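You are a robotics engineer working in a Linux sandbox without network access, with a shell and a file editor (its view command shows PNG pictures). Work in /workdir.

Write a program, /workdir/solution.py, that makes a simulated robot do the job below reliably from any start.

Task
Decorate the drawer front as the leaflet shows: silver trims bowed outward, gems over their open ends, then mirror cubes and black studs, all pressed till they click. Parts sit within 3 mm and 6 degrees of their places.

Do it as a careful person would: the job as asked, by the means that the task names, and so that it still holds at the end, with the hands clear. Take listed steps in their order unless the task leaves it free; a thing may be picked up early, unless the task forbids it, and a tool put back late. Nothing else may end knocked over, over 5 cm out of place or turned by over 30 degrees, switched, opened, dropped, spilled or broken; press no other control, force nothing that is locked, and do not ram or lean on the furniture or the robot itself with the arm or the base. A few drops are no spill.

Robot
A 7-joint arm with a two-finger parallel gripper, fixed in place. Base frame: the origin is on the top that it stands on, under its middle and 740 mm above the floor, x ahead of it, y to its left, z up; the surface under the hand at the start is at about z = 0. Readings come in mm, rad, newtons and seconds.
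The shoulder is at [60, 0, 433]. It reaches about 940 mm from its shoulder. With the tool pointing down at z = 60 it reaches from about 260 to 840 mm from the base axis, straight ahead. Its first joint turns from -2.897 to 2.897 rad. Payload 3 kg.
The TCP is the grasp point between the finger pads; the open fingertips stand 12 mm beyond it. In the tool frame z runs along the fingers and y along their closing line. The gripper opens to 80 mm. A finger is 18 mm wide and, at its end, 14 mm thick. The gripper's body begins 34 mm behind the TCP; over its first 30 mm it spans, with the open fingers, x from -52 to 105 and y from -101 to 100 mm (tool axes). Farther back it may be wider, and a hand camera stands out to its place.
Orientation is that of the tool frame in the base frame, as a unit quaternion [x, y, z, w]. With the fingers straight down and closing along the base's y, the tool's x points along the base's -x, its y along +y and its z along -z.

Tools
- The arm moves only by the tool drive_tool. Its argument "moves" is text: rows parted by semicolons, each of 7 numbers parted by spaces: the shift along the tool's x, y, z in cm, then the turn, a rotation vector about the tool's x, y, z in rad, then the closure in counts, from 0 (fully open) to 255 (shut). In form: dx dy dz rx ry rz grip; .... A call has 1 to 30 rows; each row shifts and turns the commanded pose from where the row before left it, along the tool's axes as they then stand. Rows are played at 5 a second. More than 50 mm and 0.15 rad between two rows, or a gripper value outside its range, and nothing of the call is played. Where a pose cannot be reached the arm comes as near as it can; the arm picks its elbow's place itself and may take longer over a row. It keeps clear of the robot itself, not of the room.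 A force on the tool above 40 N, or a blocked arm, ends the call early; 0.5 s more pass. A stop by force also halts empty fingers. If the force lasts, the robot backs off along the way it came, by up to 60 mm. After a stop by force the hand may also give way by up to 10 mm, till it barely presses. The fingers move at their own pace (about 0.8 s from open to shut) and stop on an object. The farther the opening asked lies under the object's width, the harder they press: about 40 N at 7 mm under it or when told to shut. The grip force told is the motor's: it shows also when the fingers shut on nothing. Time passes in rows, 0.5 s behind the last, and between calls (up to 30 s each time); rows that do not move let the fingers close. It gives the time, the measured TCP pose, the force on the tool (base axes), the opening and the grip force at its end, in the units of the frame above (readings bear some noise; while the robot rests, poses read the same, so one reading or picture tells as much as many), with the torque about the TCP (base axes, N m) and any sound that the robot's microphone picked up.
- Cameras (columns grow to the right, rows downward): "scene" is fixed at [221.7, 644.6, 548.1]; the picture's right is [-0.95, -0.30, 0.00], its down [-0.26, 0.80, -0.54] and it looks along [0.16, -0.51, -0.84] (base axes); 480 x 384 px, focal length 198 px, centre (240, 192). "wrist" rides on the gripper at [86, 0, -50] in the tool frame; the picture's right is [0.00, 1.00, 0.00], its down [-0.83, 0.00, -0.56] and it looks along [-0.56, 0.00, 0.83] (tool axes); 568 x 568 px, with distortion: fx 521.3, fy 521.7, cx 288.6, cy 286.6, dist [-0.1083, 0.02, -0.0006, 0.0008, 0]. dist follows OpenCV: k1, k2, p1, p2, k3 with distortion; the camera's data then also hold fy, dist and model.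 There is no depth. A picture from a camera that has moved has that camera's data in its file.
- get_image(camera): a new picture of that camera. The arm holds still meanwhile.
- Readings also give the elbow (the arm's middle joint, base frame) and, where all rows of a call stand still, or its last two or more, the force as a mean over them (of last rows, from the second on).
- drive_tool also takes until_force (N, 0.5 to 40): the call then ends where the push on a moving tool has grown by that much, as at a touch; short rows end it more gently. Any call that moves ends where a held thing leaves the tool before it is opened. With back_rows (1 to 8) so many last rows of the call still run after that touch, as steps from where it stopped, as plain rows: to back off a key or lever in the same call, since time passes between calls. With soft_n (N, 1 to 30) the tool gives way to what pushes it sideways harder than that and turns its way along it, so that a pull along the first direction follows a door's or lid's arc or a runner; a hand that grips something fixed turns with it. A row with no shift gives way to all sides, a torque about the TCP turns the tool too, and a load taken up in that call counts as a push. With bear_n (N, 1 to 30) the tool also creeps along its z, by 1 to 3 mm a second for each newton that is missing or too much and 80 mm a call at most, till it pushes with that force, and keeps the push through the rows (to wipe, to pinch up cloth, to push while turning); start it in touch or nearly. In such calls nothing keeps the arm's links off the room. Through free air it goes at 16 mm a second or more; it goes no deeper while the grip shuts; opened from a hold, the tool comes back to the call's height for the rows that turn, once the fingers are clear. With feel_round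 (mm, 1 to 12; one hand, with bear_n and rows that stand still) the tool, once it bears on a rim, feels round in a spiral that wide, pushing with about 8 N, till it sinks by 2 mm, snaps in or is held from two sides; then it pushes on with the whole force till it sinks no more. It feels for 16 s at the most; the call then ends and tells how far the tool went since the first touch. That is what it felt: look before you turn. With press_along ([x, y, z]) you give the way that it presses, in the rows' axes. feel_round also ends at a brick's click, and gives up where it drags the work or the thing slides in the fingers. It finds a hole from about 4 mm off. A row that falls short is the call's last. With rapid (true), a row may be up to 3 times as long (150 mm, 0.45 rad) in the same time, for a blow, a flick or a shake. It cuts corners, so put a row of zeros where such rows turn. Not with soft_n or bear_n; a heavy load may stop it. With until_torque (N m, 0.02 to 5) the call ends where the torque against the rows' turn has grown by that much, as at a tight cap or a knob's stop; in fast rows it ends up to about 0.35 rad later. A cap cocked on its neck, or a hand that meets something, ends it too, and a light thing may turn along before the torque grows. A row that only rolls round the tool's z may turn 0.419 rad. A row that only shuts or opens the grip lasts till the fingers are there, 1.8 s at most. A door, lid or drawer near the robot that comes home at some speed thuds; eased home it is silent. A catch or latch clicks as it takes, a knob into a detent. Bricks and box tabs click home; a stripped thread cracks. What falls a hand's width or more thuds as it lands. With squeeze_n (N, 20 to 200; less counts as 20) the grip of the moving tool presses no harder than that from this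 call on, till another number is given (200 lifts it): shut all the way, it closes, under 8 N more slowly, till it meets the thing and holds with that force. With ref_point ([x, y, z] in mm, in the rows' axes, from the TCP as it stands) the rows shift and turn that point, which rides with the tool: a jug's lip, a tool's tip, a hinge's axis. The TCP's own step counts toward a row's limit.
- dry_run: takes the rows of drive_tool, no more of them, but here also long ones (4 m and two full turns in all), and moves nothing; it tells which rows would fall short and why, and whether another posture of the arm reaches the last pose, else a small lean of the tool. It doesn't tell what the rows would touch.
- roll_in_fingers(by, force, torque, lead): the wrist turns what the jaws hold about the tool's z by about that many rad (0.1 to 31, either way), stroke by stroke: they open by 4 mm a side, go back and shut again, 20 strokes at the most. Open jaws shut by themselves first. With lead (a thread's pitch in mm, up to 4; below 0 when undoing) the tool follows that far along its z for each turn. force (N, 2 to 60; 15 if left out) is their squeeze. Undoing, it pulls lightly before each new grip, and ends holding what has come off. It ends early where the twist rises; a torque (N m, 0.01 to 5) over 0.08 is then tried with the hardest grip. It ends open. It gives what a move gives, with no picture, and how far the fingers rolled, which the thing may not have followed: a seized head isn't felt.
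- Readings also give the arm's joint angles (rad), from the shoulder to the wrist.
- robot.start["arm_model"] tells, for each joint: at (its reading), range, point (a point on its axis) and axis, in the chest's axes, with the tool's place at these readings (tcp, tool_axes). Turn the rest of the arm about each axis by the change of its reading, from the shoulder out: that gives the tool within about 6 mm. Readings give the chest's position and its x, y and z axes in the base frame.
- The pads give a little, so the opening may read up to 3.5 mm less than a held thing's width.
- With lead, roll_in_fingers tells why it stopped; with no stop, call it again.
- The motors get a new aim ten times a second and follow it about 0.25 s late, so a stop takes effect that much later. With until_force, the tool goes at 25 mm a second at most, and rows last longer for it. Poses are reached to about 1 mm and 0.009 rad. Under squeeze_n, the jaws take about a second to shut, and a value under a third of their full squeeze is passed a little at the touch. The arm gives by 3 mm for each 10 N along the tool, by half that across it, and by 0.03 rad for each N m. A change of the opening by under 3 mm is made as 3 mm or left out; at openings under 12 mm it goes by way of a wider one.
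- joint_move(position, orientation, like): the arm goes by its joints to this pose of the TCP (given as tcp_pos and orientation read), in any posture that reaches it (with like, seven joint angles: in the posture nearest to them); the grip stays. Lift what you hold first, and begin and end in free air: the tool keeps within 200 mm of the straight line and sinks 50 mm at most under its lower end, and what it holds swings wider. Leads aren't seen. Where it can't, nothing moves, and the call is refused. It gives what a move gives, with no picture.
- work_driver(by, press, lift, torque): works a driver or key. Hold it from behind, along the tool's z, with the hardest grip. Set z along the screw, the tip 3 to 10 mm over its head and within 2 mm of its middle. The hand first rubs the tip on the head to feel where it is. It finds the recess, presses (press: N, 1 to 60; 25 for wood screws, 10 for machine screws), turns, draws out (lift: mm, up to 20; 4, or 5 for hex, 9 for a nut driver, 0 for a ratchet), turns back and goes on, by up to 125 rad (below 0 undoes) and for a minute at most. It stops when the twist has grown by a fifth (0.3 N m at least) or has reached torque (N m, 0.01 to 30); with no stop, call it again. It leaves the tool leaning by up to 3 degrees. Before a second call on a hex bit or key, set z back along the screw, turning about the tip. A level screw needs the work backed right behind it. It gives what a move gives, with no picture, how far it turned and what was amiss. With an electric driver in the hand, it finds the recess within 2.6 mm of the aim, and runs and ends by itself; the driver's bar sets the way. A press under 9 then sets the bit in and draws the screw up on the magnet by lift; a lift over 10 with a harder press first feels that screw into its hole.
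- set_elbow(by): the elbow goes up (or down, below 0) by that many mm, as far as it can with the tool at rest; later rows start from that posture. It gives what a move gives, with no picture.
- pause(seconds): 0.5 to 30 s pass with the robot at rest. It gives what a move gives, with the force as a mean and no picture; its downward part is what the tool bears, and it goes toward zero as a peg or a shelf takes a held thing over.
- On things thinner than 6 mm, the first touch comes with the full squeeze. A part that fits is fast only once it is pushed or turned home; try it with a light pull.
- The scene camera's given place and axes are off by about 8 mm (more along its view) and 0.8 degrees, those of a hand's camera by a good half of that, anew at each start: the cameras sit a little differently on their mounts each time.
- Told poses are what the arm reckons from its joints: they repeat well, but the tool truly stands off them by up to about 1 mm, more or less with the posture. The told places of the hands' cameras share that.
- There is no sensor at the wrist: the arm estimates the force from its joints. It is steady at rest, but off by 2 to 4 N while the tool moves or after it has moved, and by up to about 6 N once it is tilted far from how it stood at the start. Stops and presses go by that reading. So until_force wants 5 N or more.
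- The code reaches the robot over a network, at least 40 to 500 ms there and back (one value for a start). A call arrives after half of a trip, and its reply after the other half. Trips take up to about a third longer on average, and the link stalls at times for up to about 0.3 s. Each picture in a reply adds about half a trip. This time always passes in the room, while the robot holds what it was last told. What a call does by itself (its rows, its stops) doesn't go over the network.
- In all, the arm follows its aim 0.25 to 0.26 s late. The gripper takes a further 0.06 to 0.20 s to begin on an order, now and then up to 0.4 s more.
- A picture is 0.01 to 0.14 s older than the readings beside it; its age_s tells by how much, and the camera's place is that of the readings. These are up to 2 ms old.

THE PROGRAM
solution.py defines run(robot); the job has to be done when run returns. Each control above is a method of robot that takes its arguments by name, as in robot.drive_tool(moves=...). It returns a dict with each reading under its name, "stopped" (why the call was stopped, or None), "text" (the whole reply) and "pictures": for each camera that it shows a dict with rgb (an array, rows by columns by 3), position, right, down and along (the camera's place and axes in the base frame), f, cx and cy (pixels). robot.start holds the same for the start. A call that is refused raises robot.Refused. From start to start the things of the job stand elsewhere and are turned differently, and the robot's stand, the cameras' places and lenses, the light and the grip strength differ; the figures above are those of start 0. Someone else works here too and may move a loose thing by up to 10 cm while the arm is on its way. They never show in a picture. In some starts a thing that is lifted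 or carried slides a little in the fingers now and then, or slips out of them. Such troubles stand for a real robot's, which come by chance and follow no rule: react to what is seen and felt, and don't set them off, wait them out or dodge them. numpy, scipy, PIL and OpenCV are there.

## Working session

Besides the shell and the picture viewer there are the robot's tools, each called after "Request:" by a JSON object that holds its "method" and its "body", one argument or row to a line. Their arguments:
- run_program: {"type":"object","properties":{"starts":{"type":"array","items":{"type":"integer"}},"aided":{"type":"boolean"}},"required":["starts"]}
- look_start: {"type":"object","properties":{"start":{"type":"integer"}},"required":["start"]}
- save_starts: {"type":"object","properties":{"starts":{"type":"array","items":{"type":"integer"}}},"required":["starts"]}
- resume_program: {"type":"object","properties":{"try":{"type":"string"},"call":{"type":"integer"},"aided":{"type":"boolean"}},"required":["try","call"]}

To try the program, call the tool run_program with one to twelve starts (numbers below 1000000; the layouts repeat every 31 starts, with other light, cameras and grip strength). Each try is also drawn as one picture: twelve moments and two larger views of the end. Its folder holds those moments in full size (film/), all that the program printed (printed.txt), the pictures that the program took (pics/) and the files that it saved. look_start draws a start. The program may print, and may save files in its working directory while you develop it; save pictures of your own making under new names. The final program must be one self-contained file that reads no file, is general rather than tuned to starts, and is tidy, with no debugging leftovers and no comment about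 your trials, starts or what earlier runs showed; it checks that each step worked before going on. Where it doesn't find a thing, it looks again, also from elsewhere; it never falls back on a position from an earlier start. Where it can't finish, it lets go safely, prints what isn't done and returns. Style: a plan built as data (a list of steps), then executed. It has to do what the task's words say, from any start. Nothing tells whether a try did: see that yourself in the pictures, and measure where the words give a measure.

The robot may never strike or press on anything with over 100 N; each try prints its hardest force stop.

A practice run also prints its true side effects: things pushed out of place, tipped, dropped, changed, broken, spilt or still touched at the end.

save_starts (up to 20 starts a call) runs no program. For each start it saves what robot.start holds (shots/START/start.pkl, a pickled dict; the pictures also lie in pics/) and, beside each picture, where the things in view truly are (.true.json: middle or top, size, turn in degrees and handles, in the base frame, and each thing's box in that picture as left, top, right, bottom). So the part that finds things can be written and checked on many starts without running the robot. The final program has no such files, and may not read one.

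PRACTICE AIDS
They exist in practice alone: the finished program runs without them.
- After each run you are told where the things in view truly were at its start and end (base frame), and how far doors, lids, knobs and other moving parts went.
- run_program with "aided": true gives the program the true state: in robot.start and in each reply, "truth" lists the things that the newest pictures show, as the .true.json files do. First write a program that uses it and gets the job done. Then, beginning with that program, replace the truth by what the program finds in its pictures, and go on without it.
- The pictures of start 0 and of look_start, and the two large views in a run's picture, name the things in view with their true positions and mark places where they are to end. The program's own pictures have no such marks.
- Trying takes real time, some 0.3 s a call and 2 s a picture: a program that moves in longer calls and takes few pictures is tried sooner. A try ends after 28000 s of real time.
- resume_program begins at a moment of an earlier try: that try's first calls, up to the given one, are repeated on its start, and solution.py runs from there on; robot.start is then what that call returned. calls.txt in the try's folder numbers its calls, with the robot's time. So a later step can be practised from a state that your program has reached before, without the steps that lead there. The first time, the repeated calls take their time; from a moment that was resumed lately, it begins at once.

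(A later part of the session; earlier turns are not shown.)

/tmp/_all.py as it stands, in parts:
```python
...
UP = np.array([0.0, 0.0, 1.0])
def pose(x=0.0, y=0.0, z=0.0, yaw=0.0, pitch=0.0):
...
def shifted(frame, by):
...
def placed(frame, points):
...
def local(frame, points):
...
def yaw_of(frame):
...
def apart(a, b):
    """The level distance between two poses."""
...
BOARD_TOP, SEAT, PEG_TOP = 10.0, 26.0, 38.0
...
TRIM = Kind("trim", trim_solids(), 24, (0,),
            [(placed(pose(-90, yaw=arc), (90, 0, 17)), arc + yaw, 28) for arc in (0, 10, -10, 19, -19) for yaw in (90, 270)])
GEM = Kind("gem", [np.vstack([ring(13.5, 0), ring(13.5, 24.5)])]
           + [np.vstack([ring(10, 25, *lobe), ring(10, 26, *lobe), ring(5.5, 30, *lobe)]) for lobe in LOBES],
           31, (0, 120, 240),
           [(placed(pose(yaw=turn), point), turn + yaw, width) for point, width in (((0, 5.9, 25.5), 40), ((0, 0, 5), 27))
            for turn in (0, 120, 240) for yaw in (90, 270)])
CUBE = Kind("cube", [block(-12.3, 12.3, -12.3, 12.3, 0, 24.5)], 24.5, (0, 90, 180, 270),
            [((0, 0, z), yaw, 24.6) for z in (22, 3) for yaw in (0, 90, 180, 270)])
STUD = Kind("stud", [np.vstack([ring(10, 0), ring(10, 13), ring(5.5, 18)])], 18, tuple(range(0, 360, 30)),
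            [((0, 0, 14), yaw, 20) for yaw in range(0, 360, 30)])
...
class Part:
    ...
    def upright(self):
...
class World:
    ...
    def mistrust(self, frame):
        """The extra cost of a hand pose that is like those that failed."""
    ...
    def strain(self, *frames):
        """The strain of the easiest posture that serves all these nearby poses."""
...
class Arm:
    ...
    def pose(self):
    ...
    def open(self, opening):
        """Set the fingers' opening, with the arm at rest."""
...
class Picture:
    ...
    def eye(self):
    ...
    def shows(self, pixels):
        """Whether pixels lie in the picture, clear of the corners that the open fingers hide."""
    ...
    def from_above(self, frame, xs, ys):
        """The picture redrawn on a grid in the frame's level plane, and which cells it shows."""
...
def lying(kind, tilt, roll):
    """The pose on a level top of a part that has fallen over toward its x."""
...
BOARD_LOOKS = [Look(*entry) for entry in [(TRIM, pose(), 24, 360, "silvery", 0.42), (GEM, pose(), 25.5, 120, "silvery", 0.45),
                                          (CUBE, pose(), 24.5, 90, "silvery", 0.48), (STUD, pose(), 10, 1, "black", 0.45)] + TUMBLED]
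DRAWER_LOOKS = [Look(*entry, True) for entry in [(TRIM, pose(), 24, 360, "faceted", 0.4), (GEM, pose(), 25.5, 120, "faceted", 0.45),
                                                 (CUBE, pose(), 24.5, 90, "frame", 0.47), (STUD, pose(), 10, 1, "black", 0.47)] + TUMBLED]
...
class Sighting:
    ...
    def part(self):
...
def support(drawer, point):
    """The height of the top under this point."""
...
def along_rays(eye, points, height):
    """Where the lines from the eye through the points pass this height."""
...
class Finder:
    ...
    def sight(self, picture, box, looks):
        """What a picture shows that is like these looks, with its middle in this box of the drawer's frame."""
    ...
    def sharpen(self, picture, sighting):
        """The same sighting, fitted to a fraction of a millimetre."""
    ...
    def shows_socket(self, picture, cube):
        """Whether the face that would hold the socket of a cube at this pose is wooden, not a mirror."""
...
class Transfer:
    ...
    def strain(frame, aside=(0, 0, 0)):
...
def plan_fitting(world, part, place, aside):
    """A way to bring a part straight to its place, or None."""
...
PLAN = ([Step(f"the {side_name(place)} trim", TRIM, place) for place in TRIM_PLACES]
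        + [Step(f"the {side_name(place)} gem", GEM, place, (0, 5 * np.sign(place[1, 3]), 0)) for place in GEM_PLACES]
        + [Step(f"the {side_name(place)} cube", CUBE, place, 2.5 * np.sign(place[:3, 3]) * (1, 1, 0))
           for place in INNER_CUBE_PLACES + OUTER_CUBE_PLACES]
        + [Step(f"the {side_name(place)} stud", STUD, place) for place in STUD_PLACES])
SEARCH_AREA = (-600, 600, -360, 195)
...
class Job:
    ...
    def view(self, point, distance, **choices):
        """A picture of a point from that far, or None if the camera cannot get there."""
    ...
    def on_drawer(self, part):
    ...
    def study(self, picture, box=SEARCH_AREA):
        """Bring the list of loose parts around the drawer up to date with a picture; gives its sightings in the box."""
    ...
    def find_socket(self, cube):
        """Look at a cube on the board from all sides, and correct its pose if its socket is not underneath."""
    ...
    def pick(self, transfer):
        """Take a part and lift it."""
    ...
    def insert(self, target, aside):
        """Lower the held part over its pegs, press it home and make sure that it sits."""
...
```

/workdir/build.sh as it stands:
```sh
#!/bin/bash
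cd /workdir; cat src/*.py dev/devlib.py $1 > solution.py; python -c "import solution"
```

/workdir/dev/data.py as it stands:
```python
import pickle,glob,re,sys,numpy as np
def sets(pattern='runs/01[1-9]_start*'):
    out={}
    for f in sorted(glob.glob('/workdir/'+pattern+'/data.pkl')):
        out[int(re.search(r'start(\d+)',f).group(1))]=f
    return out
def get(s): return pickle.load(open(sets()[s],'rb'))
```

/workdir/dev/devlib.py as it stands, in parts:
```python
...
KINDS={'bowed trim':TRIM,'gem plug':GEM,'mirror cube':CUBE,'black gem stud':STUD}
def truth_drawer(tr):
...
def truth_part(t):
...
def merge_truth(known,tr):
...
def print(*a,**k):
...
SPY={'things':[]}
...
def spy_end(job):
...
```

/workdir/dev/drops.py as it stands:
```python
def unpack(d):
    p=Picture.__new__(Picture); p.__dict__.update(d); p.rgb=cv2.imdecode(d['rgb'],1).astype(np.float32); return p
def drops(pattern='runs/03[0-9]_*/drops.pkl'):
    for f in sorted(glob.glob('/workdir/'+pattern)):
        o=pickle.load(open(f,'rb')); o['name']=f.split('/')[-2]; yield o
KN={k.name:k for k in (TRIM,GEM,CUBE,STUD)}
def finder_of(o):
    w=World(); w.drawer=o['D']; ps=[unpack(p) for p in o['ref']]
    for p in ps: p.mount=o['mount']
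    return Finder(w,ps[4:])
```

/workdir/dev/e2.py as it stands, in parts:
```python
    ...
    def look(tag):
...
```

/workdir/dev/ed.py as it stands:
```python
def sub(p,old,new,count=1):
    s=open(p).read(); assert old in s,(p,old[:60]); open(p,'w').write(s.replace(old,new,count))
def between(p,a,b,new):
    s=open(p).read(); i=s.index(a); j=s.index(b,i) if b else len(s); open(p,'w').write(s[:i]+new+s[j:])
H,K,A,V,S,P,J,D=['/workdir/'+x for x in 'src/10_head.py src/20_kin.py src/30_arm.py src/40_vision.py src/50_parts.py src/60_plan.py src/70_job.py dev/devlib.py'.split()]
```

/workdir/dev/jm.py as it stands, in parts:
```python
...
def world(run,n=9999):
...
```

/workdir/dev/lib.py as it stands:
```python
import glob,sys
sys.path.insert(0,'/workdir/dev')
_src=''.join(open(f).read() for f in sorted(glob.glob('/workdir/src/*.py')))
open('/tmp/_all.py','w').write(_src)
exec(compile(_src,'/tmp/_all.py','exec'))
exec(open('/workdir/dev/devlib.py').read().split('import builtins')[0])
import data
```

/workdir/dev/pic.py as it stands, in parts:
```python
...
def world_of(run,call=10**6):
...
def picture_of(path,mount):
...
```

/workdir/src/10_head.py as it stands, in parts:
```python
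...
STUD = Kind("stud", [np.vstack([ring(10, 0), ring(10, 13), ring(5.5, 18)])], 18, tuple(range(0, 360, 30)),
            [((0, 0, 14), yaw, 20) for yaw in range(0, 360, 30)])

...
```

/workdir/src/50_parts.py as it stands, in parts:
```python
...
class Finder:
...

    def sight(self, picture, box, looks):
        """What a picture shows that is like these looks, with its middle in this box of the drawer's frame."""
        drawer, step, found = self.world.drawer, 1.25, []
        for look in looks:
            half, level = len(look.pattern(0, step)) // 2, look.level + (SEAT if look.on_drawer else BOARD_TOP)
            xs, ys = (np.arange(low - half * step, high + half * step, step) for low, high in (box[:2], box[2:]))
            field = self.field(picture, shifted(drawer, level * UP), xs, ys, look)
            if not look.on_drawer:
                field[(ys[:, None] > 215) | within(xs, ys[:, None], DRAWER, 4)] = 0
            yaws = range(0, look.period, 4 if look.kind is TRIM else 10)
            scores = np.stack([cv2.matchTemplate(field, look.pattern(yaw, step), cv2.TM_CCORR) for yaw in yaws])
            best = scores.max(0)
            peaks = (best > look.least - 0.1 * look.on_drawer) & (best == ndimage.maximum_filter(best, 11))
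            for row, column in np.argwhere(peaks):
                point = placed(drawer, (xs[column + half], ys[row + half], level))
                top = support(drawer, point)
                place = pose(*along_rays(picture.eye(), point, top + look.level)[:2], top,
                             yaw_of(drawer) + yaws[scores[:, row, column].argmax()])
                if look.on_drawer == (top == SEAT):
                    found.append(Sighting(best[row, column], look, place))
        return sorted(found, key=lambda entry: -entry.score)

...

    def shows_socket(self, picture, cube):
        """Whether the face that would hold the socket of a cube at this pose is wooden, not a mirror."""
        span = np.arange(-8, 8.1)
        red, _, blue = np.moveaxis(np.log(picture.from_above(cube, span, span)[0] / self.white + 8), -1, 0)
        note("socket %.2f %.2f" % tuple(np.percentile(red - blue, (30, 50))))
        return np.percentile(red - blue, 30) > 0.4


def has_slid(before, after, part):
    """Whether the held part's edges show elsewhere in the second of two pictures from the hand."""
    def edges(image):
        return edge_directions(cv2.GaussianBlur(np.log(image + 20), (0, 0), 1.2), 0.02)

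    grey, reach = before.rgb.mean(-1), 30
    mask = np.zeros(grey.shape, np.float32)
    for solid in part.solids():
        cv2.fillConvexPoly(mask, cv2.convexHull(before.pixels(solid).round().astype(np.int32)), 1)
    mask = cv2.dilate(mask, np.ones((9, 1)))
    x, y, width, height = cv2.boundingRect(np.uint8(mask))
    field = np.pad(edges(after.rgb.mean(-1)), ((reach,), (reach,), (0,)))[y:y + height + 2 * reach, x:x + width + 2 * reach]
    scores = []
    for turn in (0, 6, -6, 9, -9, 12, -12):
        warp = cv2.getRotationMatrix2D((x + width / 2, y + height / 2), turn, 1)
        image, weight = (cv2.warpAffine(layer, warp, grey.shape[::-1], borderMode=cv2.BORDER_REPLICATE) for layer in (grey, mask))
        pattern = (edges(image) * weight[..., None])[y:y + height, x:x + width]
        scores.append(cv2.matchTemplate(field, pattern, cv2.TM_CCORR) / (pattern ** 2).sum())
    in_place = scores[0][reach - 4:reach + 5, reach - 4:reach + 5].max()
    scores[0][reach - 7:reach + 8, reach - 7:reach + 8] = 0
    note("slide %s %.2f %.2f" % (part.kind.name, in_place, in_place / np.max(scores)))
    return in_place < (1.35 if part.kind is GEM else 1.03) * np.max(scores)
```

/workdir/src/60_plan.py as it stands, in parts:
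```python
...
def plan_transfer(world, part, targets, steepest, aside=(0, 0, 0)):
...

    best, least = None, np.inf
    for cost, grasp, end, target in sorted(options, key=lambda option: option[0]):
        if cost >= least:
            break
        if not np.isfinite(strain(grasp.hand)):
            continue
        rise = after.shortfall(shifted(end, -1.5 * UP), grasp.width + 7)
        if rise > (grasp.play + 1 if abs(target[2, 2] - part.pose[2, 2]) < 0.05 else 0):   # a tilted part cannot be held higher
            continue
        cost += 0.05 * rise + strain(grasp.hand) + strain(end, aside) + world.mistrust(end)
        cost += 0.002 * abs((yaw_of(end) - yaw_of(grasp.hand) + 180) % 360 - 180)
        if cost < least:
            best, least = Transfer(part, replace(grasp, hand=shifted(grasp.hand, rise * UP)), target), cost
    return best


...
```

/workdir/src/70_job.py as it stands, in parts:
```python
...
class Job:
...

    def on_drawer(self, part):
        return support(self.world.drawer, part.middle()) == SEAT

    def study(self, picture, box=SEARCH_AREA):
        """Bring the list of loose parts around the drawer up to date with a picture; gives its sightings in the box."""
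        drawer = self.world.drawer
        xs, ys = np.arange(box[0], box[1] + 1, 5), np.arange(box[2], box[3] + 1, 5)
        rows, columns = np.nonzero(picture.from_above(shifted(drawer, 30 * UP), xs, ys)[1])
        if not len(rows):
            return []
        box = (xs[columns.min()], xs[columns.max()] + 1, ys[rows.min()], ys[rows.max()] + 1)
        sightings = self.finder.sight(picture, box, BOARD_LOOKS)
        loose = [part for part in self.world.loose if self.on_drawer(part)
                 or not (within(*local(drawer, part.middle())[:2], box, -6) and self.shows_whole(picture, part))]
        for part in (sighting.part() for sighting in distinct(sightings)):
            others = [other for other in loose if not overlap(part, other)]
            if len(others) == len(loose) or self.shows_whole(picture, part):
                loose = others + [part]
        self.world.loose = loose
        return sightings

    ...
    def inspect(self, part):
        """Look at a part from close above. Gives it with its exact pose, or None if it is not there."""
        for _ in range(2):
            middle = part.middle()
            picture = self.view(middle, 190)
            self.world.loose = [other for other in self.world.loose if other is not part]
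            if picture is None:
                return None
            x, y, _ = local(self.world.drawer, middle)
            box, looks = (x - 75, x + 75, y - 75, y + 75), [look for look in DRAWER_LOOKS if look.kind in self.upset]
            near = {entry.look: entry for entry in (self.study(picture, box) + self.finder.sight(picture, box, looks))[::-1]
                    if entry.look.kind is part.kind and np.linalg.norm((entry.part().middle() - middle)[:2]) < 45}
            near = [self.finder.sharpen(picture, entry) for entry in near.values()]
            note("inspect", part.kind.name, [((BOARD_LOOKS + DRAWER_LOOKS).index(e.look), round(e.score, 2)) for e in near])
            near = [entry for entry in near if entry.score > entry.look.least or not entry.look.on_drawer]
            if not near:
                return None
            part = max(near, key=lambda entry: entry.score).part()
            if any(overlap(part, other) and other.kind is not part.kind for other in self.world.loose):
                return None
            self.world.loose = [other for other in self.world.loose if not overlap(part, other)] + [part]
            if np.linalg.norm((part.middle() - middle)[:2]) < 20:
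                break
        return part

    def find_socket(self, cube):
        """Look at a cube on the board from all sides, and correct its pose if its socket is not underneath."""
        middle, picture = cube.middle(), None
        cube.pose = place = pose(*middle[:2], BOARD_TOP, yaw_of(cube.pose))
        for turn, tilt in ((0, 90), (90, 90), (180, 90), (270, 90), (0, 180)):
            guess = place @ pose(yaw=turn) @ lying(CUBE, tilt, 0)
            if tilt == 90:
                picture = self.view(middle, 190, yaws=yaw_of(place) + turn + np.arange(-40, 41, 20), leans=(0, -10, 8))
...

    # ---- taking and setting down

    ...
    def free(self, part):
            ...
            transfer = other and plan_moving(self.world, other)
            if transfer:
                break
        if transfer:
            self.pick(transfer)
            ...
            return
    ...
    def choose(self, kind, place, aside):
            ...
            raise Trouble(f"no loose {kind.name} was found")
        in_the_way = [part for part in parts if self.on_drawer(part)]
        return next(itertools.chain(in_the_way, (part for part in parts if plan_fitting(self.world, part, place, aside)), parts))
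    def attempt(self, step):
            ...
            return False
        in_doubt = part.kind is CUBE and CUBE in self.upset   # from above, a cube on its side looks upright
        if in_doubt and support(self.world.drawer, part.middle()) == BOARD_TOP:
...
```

```bash
cd /workdir && python - <<'EOF'
exec(open('/workdir/dev/ed.py').read())
sub(S,"def sight(self, picture, box, looks):","def sight(self, picture, box, looks, floor=BOARD_TOP):")
sub(S,"look.level + (SEAT if look.on_drawer else BOARD_TOP)","look.level + (SEAT if look.on_drawer else min(floor, BOARD_TOP))")
between(S,"    def shows_socket(","def has_slid",'''    def shows_socket(self, picture, part):
        """Whether the socket is where this pose has it: a cube's face is wooden there, a stud's has a dark hole."""
        span = np.arange(-8, 8.1, 0.25)
        logs = np.log(picture.from_above(part.pose, span, span)[0] / self.white + 8)
        if part.kind is CUBE:
            return np.percentile(logs[..., 0] - logs[..., 2], 30) > 0.45
        radius = np.hypot(span, span[:, None])
        note("hole %.2f" % (np.median(logs[abs(radius - 4.3) < 0.6]) - np.median(logs[radius < 2.2])))
        return np.median(logs[abs(radius - 4.3) < 0.6]) - np.median(logs[radius < 2.2]) > 0.3


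''')
sub(H,"[((0, 0, 14), yaw, 20) for yaw in range(0, 360, 30)])","[((0, 0, z), yaw, 20) for z in (14, 4) for yaw in range(0, 360, 30)])")
between(P,"        if rise > (grasp.play + 1 if abs","        cost += 0.002",'''        level = abs(target[2, 2] - part.pose[2, 2]) < 0.05   # then the hand can hold it higher, else it drops that far
        if rise > (grasp.play + 1 if level else 4):
            continue
        cost += (0.05 if level else 0.8) * rise + strain(grasp.hand) + strain(end, aside) + world.mistrust(end)
''')
sub(P,"shifted(grasp.hand, rise * UP)), target), cost","shifted(grasp.hand, level * rise * UP)), target), cost")
sub(J,"def study(self, picture, box=SEARCH_AREA):","def study(self, picture, box=SEARCH_AREA, floor=BOARD_TOP):")
sub(J,"self.finder.sight(picture, box, BOARD_LOOKS)","self.finder.sight(picture, box, BOARD_LOOKS, floor)")
between(J,"            box, looks = (x - 75","            near = [self.finder.sharpen",'''            box = (x - 75, x + 75, y - 75, y + 75)
            sightings = (self.study(picture, box, self.floor(part))
                         + self.finder.sight(picture, box, [look for look in DRAWER_LOOKS if look.kind in self.upset]))
            near = {entry.look: entry for entry in reversed(sightings)
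                    if entry.look.kind is part.kind and np.linalg.norm((entry.part().middle() - middle)[:2]) < 45}
''')
sub(J,'''    def on_drawer(self, part):
        return support(self.world.drawer, part.middle()) == SEAT
''','''    def floor(self, part):
        return support(self.world.drawer, part.middle())
''')
sub(J,"if self.on_drawer(part)\n","if self.floor(part) == SEAT\n")
sub(J,"if self.on_drawer(part)]","if self.floor(part) == SEAT]")
between(J,"    def find_socket(","    # ---- taking and setting down",'''    def find_socket(self, part):
        """Look for the socket of a cube or stud that seems upright, and correct its pose if it shows."""
        middle = part.middle()
        for turn, tilt in [(0, 180)] + [(turn, 90) for turn in part.kind.turns if part.kind is CUBE]:
            guess = Part(part.kind, part.pose @ pose(yaw=turn) @ lying(part.kind, tilt, 0))
            from_the_side = {"yaws": yaw_of(part.pose) + turn + np.arange(-40, 41, 20), "leans": (0, -10, 8)}
            picture = self.view(middle, 190, **from_the_side) if tilt == 90 else self.picture()
            if picture and self.finder.shows_socket(picture, guess):
                part.pose = guess.pose
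                return

''')
between(J,"        in_doubt = part.kind is CUBE","        if transfer:\n            self.pick(transfer)\n            self.insert(",'''        in_doubt = part.kind in self.upset & {CUBE, STUD} and part.upright()
        if in_doubt and (part.kind is STUD or self.floor(part) == BOARD_TOP):   # elsewhere the mirrors may show wood
            self.find_socket(part)
            in_doubt = False
        transfer = None if in_doubt else plan_fitting(self.world, part, place, aside)
''')
sub(J,"round(e.score, 2))","round(float(e.score), 2))")
EOF
python - <<'EOF'
exec(open('/workdir/dev/lib.py').read()); exec(open('/workdir/dev/pic.py').read()); exec(open('/workdir/dev/drops.py').read())
note=lambda *a:print(*a,end='; ')
for run in ('032_start11','032_start13','032_start14','028_start21','028_start26','028_start1'):
    w,F,o=world_of(run); n=0; print(run,end=' ')
    for f in sorted(glob.glob(f'/workdir/runs/{run}/pics/*wrist.png'),key=lambda f:-int(os.path.basename(f).split('_')[0]))[:70]:
        p=picture_of(f,o['mount'])
        if not 170<p.eye()[2]<215: continue
        c=along_rays(p.eye(),p.eye()+p.told[:3,2]*100,19); x,y,_=local(w.drawer,c)
        ss=F.sight(p,(x-10,x+10,y-10,y+10),[BOARD_LOOKS[3]])
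        if ss and n<4:
            n+=1; s=F.sharpen(p,ss[0]); F.shows_socket(p,Part(STUD,s.place@lying(STUD,180,0)))
    print()
for o in drops():
    F=finder_of(o)
    for d in o['drops']:
        if d['kind']=='stud' and d['t']['tilt']<5 and d['pics'][1]:
            p=unpack(d['pics'][1]); x,y,_=local(F.world.drawer,d['t']['centre']); ss=F.sight(p,(x-10,x+10,y-10,y+10),[DRAWER_LOOKS[3]])
            if ss: F.shows_socket(p,Part(STUD,F.sharpen(p,ss[0]).place@lying(STUD,180,0)))
EOF
```

```text
032_start11 
032_start13 hole 0.75; hole 0.81; hole 0.84; hole 0.85; 
032_start14 hole 0.07; hole 0.16; hole 0.22; hole 0.71; 
028_start21 hole -0.02; hole 0.12; 
028_start26 
028_start1 
hole 0.18; hole 0.12; hole 0.09; hole 0.05; hole -0.04; hole 0.08; hole 0.08; hole 0.14; hole 0.12; hole 0.10; hole 0.09; hole 0.13; 
```

```bash
cd /workdir && python - <<'EOF'
exec(open('/workdir/dev/lib.py').read()); exec(open('/workdir/dev/pic.py').read())
note=lambda *a:print(*a,end='; ')
run='032_start14'; w,F,o=world_of(run); tiles=[]
for f in sorted(glob.glob(f'/workdir/runs/{run}/pics/*wrist.png'),key=lambda f:-int(os.path.basename(f).split('_')[0]))[:70]:
    p=picture_of(f,o['mount'])
    if not 170<p.eye()[2]<215: continue
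    c=along_rays(p.eye(),p.eye()+p.told[:3,2]*100,19); x,y,_=local(w.drawer,c)
    ss=F.sight(p,(x-10,x+10,y-10,y+10),[BOARD_LOOKS[3]])
    if ss and len(tiles)<5:
        s=F.sharpen(p,ss[0]); F.shows_socket(p,Part(STUD,s.place@lying(STUD,180,0))); sp=np.arange(-14,14,0.2)
        im=p.from_above(shifted(s.place,16*UP),sp,sp)[0]; tiles.append((255*(im/255)**0.5)[...,::-1].astype(np.uint8))
cv2.imwrite('/tmp/m.png',np.hstack(tiles))
EOF
```

```text
hole 0.07; hole 0.16; hole 0.22; hole 0.71; hole 0.69; 
```

View /tmp/m.png

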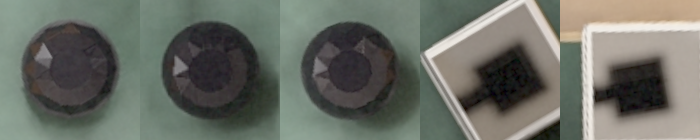

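```bash
cd /workdir && sed -i 's/np.median(logs\[radius < 2.2\]) > 0.3/np.median(logs[radius < 2.2]) > 0.45/' src/50_parts.py && ./build.sh dev/e7.py && cat > dev/sum.sh <<'EOF'
#!/bin/bash
for d in "$@"; do echo "== $d"; grep -E "^(the |Stopped|All|DROP|STOP|SOUND|MOVED|REFUSED|END)" $d/log.txt | sed -E 's/^REFUSED.*/REFUSED/; s/\(the readings.*//' | cut -c1-${W:-120} | uniq -c | sed -E 's/^ *1 //; s/^ *//'; grep -v "^$" $d/printed.txt | tail -3 | cut -c1-200; done
EOF
chmod +x dev/sum.sh
```

```text
(no output)
```

Request:
{"method": "run_program", "body": {
  "starts": [13,16,18,20],
  "aided": true
}}

```text
start 13: the program ran to its end; ended at 1092 s after 613 calls; force stops 0; side effects: none; picture: runs/033_start13/film.png
truly, at the start (base frame, mm): bowed trim middle [234.0, 645.0, 22.0], turned -94.0 degrees; bowed trim middle [236.0, 45.0, 22.0], turned -86.0 degrees; gem plug middle [406.0, 401.0, 25.0], turned 19.0 degrees; gem plug middle [410.0, 730.0, 25.0], turned -170.0 degrees; gem plug middle [340.0, 68.0, 25.0], turned 42.0 degrees; gem plug middle [418.0, -55.0, 25.0], turned -92.0 degrees; mirror cube middle [409.0, 592.0, 22.0], turned -36.0 degrees; mirror cube middle [399.0, 518.0, 22.0], turned -168.0 degrees; mirror cube middle [396.0, 234.0, 22.0], turned -97.0 degrees; mirror cube middle [407.0, 139.0, 22.0], turned -171.0 degrees; black gem stud middle [225.0, -40.0, 19.0], turned -90.0 degrees; leaflet middle [577.0, 345.0, 133.0], turned -90.0 degrees; green project board middle [305.0, 345.0, 13.0], turned -90.0 degrees; drawer front middle [260.0, 345.0, 24.0], turned -90.0 degrees
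truly, at the end (base frame, mm): bowed trim middle [260.0, 517.0, 38.0], turned 90.0 degrees; bowed trim middle [260.0, 172.0, 38.0], turned -90.0 degrees; gem plug middle [326.0, 179.0, 41.0], turned 30.0 degrees; gem plug middle [197.0, 505.0, 41.0], turned 30.0 degrees; gem plug middle [193.0, 181.0, 41.0], turned -90.0 degrees; mirror cube middle [235.0, 344.0, 38.0], turned 90.0 degrees; mirror cube middle [260.0, 332.0, 38.0], turned -90.0 degrees; mirror cube middle [286.0, 345.0, 38.0], turned -180.0 degrees; black gem stud middle [199.0, 109.0, 20.0], turned 150.0 degrees; drawer front middle [260.0, 345.0, 24.0], turned -90.0 degrees; green project board middle [305.0, 345.0, 13.0], turned -90.0 degrees; leaflet middle [577.0, 345.0, 133.0], turned -90.0 degrees

start 16: the program ran to its end; ended at 1475 s after 752 calls; force stops 0; side effects: none; picture: runs/033_start16/film.png
truly, at the start (base frame, mm): bowed trim middle [232.0, 557.0, 22.0], turned -53.0 degrees; bowed trim middle [236.0, -55.0, 22.0], turned -86.0 degrees; gem plug middle [439.0, 278.0, 25.0], turned -119.0 degrees; gem plug middle [381.0, 634.0, 25.0], turned 128.0 degrees; gem plug middle [317.0, -215.0, 13.0], turned -19.0 degrees; gem plug middle [427.0, -172.0, 25.0], turned -42.0 degrees; mirror cube middle [410.0, 435.0, 22.0], turned -98.0 degrees; mirror cube middle [410.0, 360.0, 22.0], turned -93.0 degrees; mirror cube middle [402.0, 155.0, 22.0], turned -59.0 degrees; mirror cube middle [406.0, 21.0, 22.0], turned 144.0 degrees; leaflet middle [577.0, 245.0, 133.0], turned -90.0 degrees; green project board middle [305.0, 245.0, 13.0], turned -90.0 degrees; drawer front middle [260.0, 245.0, 24.0], turned -90.0 degrees
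truly, at the end (base frame, mm): bowed trim middle [259.0, 418.0, 38.0], turned 91.0 degrees; bowed trim middle [259.0, 73.0, 38.0], turned -91.0 degrees; gem plug middle [326.0, 411.0, 41.0], turned 151.0 degrees; gem plug middle [196.0, 85.0, 41.0], turned 150.0 degrees; gem plug middle [193.0, 408.0, 41.0], turned -91.0 degrees; gem plug middle [320.0, 82.0, 41.0], turned -90.0 degrees; mirror cube middle [285.0, 245.0, 38.0], turned -90.0 degrees; mirror cube middle [260.0, 258.0, 38.0], turned -180.0 degrees; mirror cube middle [260.0, 233.0, 38.0], turned 0.0 degrees; mirror cube middle [234.0, 245.0, 38.0], turned 180.0 degrees; black gem stud middle [260.0, 325.0, 35.0], turned -27.0 degrees; drawer front middle [260.0, 245.0, 24.0], turned -90.0 degrees; green project board middle [305.0, 245.0, 13.0], turned -90.0 degrees; leaflet middle [577.0, 245.0, 133.0], turned -90.0 degrees

start 18: the program ran to its end; ended at 1187 s after 618 calls; force stops 0; side effects: none; picture: runs/033_start18/film.png
truly, at the start (base frame, mm): bowed trim middle [234.0, 545.0, 22.0], turned -94.0 degrees; bowed trim middle [236.0, -55.0, 22.0], turned -86.0 degrees; gem plug middle [402.0, 357.0, 25.0], turned -178.0 degrees; gem plug middle [422.0, 671.0, 25.0], turned 90.0 degrees; gem plug middle [434.0, -57.0, 25.0], turned -38.0 degrees; gem plug middle [268.0, -231.0, 13.0], turned 7.0 degrees; mirror cube middle [410.0, 435.0, 22.0], turned -98.0 degrees; mirror cube middle [429.0, 280.0, 22.0], turned -43.0 degrees; mirror cube middle [410.0, 130.0, 22.0], turned -88.0 degrees; mirror cube middle [410.0, 55.0, 22.0], turned -83.0 degrees; black gem stud middle [248.0, 674.0, 19.0], turned -132.0 degrees; drawer front middle [260.0, 245.0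, 24.0], turned -90.0 degrees
truly, at the end (base frame, mm): bowed trim middle [260.0, 417.0, 38.0], turned 90.0 degrees; bowed trim middle [259.0, 72.0, 38.0], turned -90.0 degrees; gem plug middle [321.0, 408.0, 41.0], turned -91.0 degrees; gem plug middle [197.0, 405.0, 41.0], turned 30.0 degrees; mirror cube middle [285.0, 245.0, 38.0], turned -90.0 degrees; mirror cube middle [260.0, 258.0, 38.0], turned 90.0 degrees; mirror cube middle [234.0, 245.0, 38.0], turned 0.0 degrees; black gem stud middle [259.0, 165.0, 35.0], turned -153.0 degrees; black gem stud middle [260.0, 325.0, 35.0], turned -90.0 degrees; drawer front middle [260.0, 245.0, 24.0], turned -90.0 degrees; green project board middle [305.0, 245.0, 13.0], turned -90.0 degrees; leaflet middle [577.0, 245.0, 133.0], turned -90.0 degrees

start 20: the program ran to its end; ended at 1368 s after 832 calls; force stops 0; side effects: none; picture: runs/033_start20/film.png
truly, at the start (base frame, mm): bowed trim middle [622.0, 290.0, 22.0], turned -139.0 degrees; bowed trim middle [198.0, -135.0, 22.0], turned -131.0 degrees; gem plug middle [716.0, 223.0, 25.0], turned -112.0 degrees; gem plug middle [783.0, 288.0, 25.0], turned -137.0 degrees; gem plug middle [381.0, -245.0, 25.0], turned 30.0 degrees; gem plug middle [267.0, -254.0, 25.0], turned 31.0 degrees; mirror cube middle [681.0, 129.0, 22.0], turned -117.0 degrees; mirror cube middle [566.0, 12.0, 22.0], turned 171.0 degrees; mirror cube middle [453.0, -127.0, 22.0], turned -133.0 degrees; mirror cube middle [400.0, -180.0, 22.0], turned -128.0 degrees; black gem stud middle [711.0, 357.0, 19.0], turned -113.0 degrees; leaflet middle [652.0, -164.0, 133.0], turned -135.0 degrees; green project board middle [460.0, 28.0, 13.0],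 turned -135.0 degrees; drawer front middle [428.0, 60.0, 24.0], turned -135.0 degrees
truly, at the end (base frame, mm): bowed trim middle [550.0, 183.0, 38.0], turned 44.0 degrees; bowed trim middle [305.0, -62.0, 38.0], turned -135.0 degrees; gem plug middle [270.0, -9.0, 41.0], turned 105.0 degrees; gem plug middle [588.0, 128.0, 41.0], turned -15.0 degrees; gem plug middle [356.0, -98.0, 41.0], turned -135.0 degrees; gem plug middle [496.0, 223.0, 41.0], turned -136.0 degrees; mirror cube middle [410.0, 78.0, 38.0], turned 45.0 degrees; mirror cube middle [419.0, 52.0, 38.0], turned 135.0 degrees; mirror cube middle [437.0, 70.0, 38.0], turned -45.0 degrees; mirror cube middle [446.0, 43.0, 38.0], turned -135.0 degrees; black gem stud middle [484.0, 117.0, 35.0], turned -114.0 degrees; black gem stud middle [371.0, 4.0, 35.0], turned 43.0 degrees; drawer front middle [428.0, 61.0, 24.0], turned -135.0 degrees; green project board middle [460.0, 28.0, 13.0], turned -135.0 degrees; leaflet middle [652.0, -164.0, 133.0], turned -135.0 degrees
```

```bash
cd /workdir && dev/sum.sh runs/033_*
```

```text
== runs/033_start13
the right trim: DELIBERATE drop, move
the far right gem: DELIBERATE drop, move
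the far left gem: DELIBERATE drop, move
the left cube: DELIBERATE drop, move
the left cube: the cube has slid in the fingers
the near cube: DELIBERATE drop, hover
DROP call 485 drive_tool 891.8 [385.9, 368.8, 88.3] 0.0
the near cube: the part slipped out of the fingers
2 REFUSED
the right stud: DELIBERATE drop, move
REFUSED
14 the right stud: the hand finds no way to take the stud
Stopped: the right stud could not be fitted. Not done: the right stud, the left stud.
END 1092.2 calls 588 fitted 10
== runs/033_start16
the right trim: DELIBERATE drop, move
the far right gem: DELIBERATE drop, move
3 the far left gem: the fingers touched something on the way down to the gem
the far left gem: DELIBERATE drop, move
the left cube: DELIBERATE drop, move
the near cube: DELIBERATE drop, hover
5 REFUSED
the right stud: DELIBERATE drop, move
16 REFUSED
All parts are fitted.
END 1475.3 calls 707 fitted 12
== runs/033_start18
the right trim: DELIBERATE drop, move
the far right gem: DELIBERATE drop, move
the far left gem: DELIBERATE drop, move
the left cube: DELIBERATE drop, move
the near cube: DELIBERATE drop, hover
the right stud: DELIBERATE drop, move
All parts are fitted.
END 1187.2 calls 594 fitted 12
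== runs/033_start20
the right trim: DELIBERATE drop, move
the far right gem: DELIBERATE drop, move
32 REFUSED
the near right gem: the arm finds no way to where it has to go
the near right gem: the gem has slid in the fingers
DROP call 289 joint_move 554.7 [742.6, 235.6, 94.7] 0.0
the far left gem: the part slipped out of the fingers
the near left gem: the gem has slid in the fingers
the left cube: DELIBERATE drop, move
the near cube: DELIBERATE drop, hover
the near cube: the cube has slid in the fingers
the right stud: DELIBERATE drop, move
All parts are fitted.
END 1368.0 calls 770 fitted 12
```

```bash
cd /workdir && for s in 20 16 13; do echo == $s; grep ^REFUSED runs/033_start$s/log.txt | sed -E 's/REFUSED it found no way there; nothing moved//; s/array//g; s/ +/ /g' | cut -c1-150 | awk 'NR<=3 || NR%6==0'; done; grep -B45 "finds no way to where" runs/033_start20/log.txt | grep -v ^REFUSED | cut -c1-200 | tail -6
```

```text
== 20
 [-0.18 0.43 -0.05 2.52 -1.4 0.13 -1.35] [([-0.1 , 0.64, 0.07, 2.11, -1.08, 0.41, -1.61]), ([-0.19, 0.43, -0.05, 2.52, -1.4 , 0.13, -1.35]), ([-0.21, 
 [-0.07 -0.3 0.01 2.5 0.01 0.95 -0.66] [([-0.1 , -0.3 , 0. , 2.5 , 0. , 0.95, -1.35]), ([-0.05, -0.3 , 0. , 2.5 , 0. , 0.95, -0.65]), ([-0.21, 0.47, -
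 [-0.07 -0.3 0.01 2.5 0.01 0.95 -0.66] [([-0.15, 0.46, -0.31, 2.81, -1.89, -0.21, -0.92])]
 [-0.05 -0.3 -0. 2.5 0. 0.95 -0.4 ] [([-0.05, -0.3 , 0. , 2.5 , 0. , 0.95, -0.91]), ([-0.05, -0.3 , 0. , 2.5 , 0. , 0.95, -0.39]), ([-0.25, 0.48, -0.1
 [-0.12 0.04 -0.06 2.56 -1.15 0.29 -0.29] [([-0.13, -0.3 , 0. , 2.5 , 0. , 0.95, 0.58]), ([-0.05, -0.3 , 0. , 2.5 , 0. , 0.95, -0.25]), ([ 0.05, 0.04,
 [-0.05 -0.3 -0. 2.5 -0. 0.95 -0.62] [([-0.08, -0.3 , 0. , 2.5 , 0. , 0.95, 1.52]), ([-0.05, -0.3 , 0. , 2.5 , 0. , 0.95, -0.63]), ([-0.21, 0.47, -0.2
 [-0.52 0.02 0.31 2.62 -1.09 0.41 -0.46] [([-0.22, -0.3 , 0. , 2.5 , 0. , 0.95, 0.58]), ([-0.05, -0.3 , 0. , 2.5 , 0. , 0.95, -0.37]), ([-0.75, 0.02, 
 [ 0.05 0.03 -0.21 2.54 -1.27 0.29 -0.02] [([-0.12, -0.3 , 0. , 2.5 , 0. , 0.95, 0.69]), ([-0.05, -0.3 , 0. , 2.5 , 0. , 0.95, 0.02]), ([ 0.19, 0.03, 
== 16
 [-1.15 0.36 0.31 2.95 -0.72 0.37 -2.71] [([ 0.47, 0.67, -0.79, 2.71, -2. , -0.44, -1.4 ]), ([ 0.8 , 0.84, -0.83, 2.65, -2.22, -0.48, -1.42])]
 [ 0.27 0.02 -0.29 2.81 -1.07 0.24 -2.11] [([-0.63, -0.3 , 0. , 2.5 , 0. , 0.95, -2.71]), ([-0.19, -0.3 , 0. , 2.5 , 0. , 0.95, -1.42]), ([ 0.3 , -0.1
 [ 0.27 0.02 -0.29 2.81 -1.07 0.24 -2.11] [([-0.14, 0.69, 0.4 , 2.65, 2.22, -0.48, 0.66])]
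 [0.23 0.45 0.03 2.87 2.04 0.03 1.35] [([ 0.42, 0.32, -0.05, 2.93, 0.64, 0.1 , -0.53]), ([ 0.42, 0.36, 0.07, 2.92, -0.63, 0.05, -2.55])]
 [0.23 0.45 0.03 2.87 2.04 0.03 1.35] [([ 0.54, 0.33, -0.06, 2.95, 1.02, 0.08, -0.8 ]), ([ 0.64, 0.34, 0.08, 2.95, 0.17, 0.02, -3.12])]
 [0.23 0.45 0.03 2.87 2.04 0.03 1.35] [([ 0.93, 0.19, -0.17, 2.88, 0.28, 0.25, -3.19])]
== 13
 [0.2 0.45 0.01 2.88 1.95 0.04 1.39] [([-0.22, 0.59, 0.75, 2.95, 1.38, -0.4 , 1.77])]
 [0.2 0.45 0.01 2.88 1.95 0.04 1.39] [([-0.24, -0.3 , 0. , 2.5 , 0. , 0.95, 1.39]), ([ 0.26, -0.3 , 0. , 2.5 , 0. , 0.95, 1.77]), ([-0.22, 0.59, 0.75,
 [1.01 1.35 0.55 1.12 0.74 0.31 1.39] [([ 1.31, 1.08, 0.12, 1.23, -0.19, 1.33, -3.22])]
JM 208 403.9 [-0.108, -0.302, -0.007, 2.503, 0.0, 0.948, 0.698] [-0.052, -0.3, 0.0, 2.5, 0.0, 0.95, 0.017] [-0.038, -0.3, -0.012, 2.503, -0.009, 0.948, 0.026]
JM 209 406.4 [-0.038, -0.3, -0.012, 2.503, -0.009, 0.948, 0.026] [0.19, 0.034, -0.352, 2.54, -1.26, 0.286, -0.031] [0.052, 0.033, -0.211, 2.538, -1.267, 0.295, -0.019]
JM 210 409.3 [0.052, 0.033, -0.211, 2.538, -1.267, 0.295, -0.019] [-0.115, -0.3, 0.0, 2.5, 0.0, 0.95, -0.019] [-0.106, -0.3, -0.007, 2.501, -0.005, 0.951, -0.014]
JM 211 411.7 [-0.106, -0.3, -0.007, 2.501, -0.005, 0.951, -0.014] [-0.052, -0.3, 0.0, 2.5, 0.0, 0.95, 1.215] [-0.082, -0.3, 0.03, 2.501, 0.012, 0.951, 1.201]
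JM 212 414.2 [-0.082, -0.3, 0.03, 2.501, 0.012, 0.951, 1.201] [-0.353, 0.045, 0.308, 2.545, 1.249, 0.309, 1.287] [-0.201, 0.044, 0.155, 2.545, 1.244, 0.314, 1.295]
the near right gem: the arm finds no way to where it has to go
```

```bash
cd /workdir && ls runs/033_start20 runs/033_start20/film | tr '\n' ' '; tail -c 600 runs/033_start20/printed.txt; python - <<'EOF'
exec(open('/workdir/dev/lib.py').read()); exec(open('/workdir/dev/pic.py').read())
w,F,o=world_of('033_start20'); print(o['truth'][0])
EOF
```

```text
runs/033_start20: calls.txt film film.png log.txt pics printed.txt solution.py world_020.pkl world_033.pkl world_126.pkl world_212.pkl world_234.pkl world_289.pkl world_380.pkl world_453.pkl world_559.pkl world_652.pkl world_713.pkl  runs/033_start20/film: 00_0s.png 01_53s.png 02_100s.png 03_144s.png 04_231s.png 05_321s.png 06_494s.png 07_678s.png 08_838s.png 09_981s.png 10_1211s.png 11_1368s.png {'name': 'bowed trim', 'centre': [550.0, 183.0, 38.0], 'size': [42.0, 100.0, 24.0], 'yaw': 44.0, 'tilt': 0, 'foot_top_z': [26.0, 50.0]}
```

```bash
cd /workdir && python - <<'EOF'
exec(open('/workdir/dev/ed.py').read())
between(D,"def spy_end(job):",None,'''def spy_end(job):
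    print('END',job.arm.reply['t'],'calls',SPY['n'],'fitted',len(job.world.fitted))
    if not SPY['aided'] or job.world.drawer is None: return
    known=[]; Dt=None
    for x in (-140,140):
        try: job.view(placed(job.world.drawer,(x,10,30)),330)
        except Trouble: pass
        merge_truth(known,SPY['now']); Dt=truth_drawer(SPY['now']) if truth_drawer(SPY['now']) is not None else Dt
    if abs((yaw_of(Dt)-yaw_of(job.world.drawer)+180)%360-180)>90: Dt=Dt@pose(yaw=180)
    out=[]
    for st in PLAN:
        pl=Dt@st.place; c=[t for t in known if KINDS[t['name']] is st.kind]
        if not c: out.append('?'); continue
        t=min(c,key=lambda t:apart(truth_part(t).pose,pl)); q=truth_part(t); per={TRIM:360,GEM:120,CUBE:90,STUD:1e-6}[st.kind]
        out.append((apart(q.pose,pl),abs((t['yaw']-yaw_of(pl)+per/2)%per-per/2),abs(t['foot_top_z'][0]-26),t['tilt']))
    a=np.array([o for o in out if o!='?'])
    print('CHECK',len(a),'worst off %.1f yaw %.0f z %.0f tilt %.0f'%tuple(a.max(0)),'yaws',''.join('%d'%min(9,round(v)) for v in a[:,1]))
''')
EOF
sed -i 's/|REFUSED|END)/|REFUSED|END|CHECK)/' dev/sum.sh; ./build.sh
```

```text
(no output)
```

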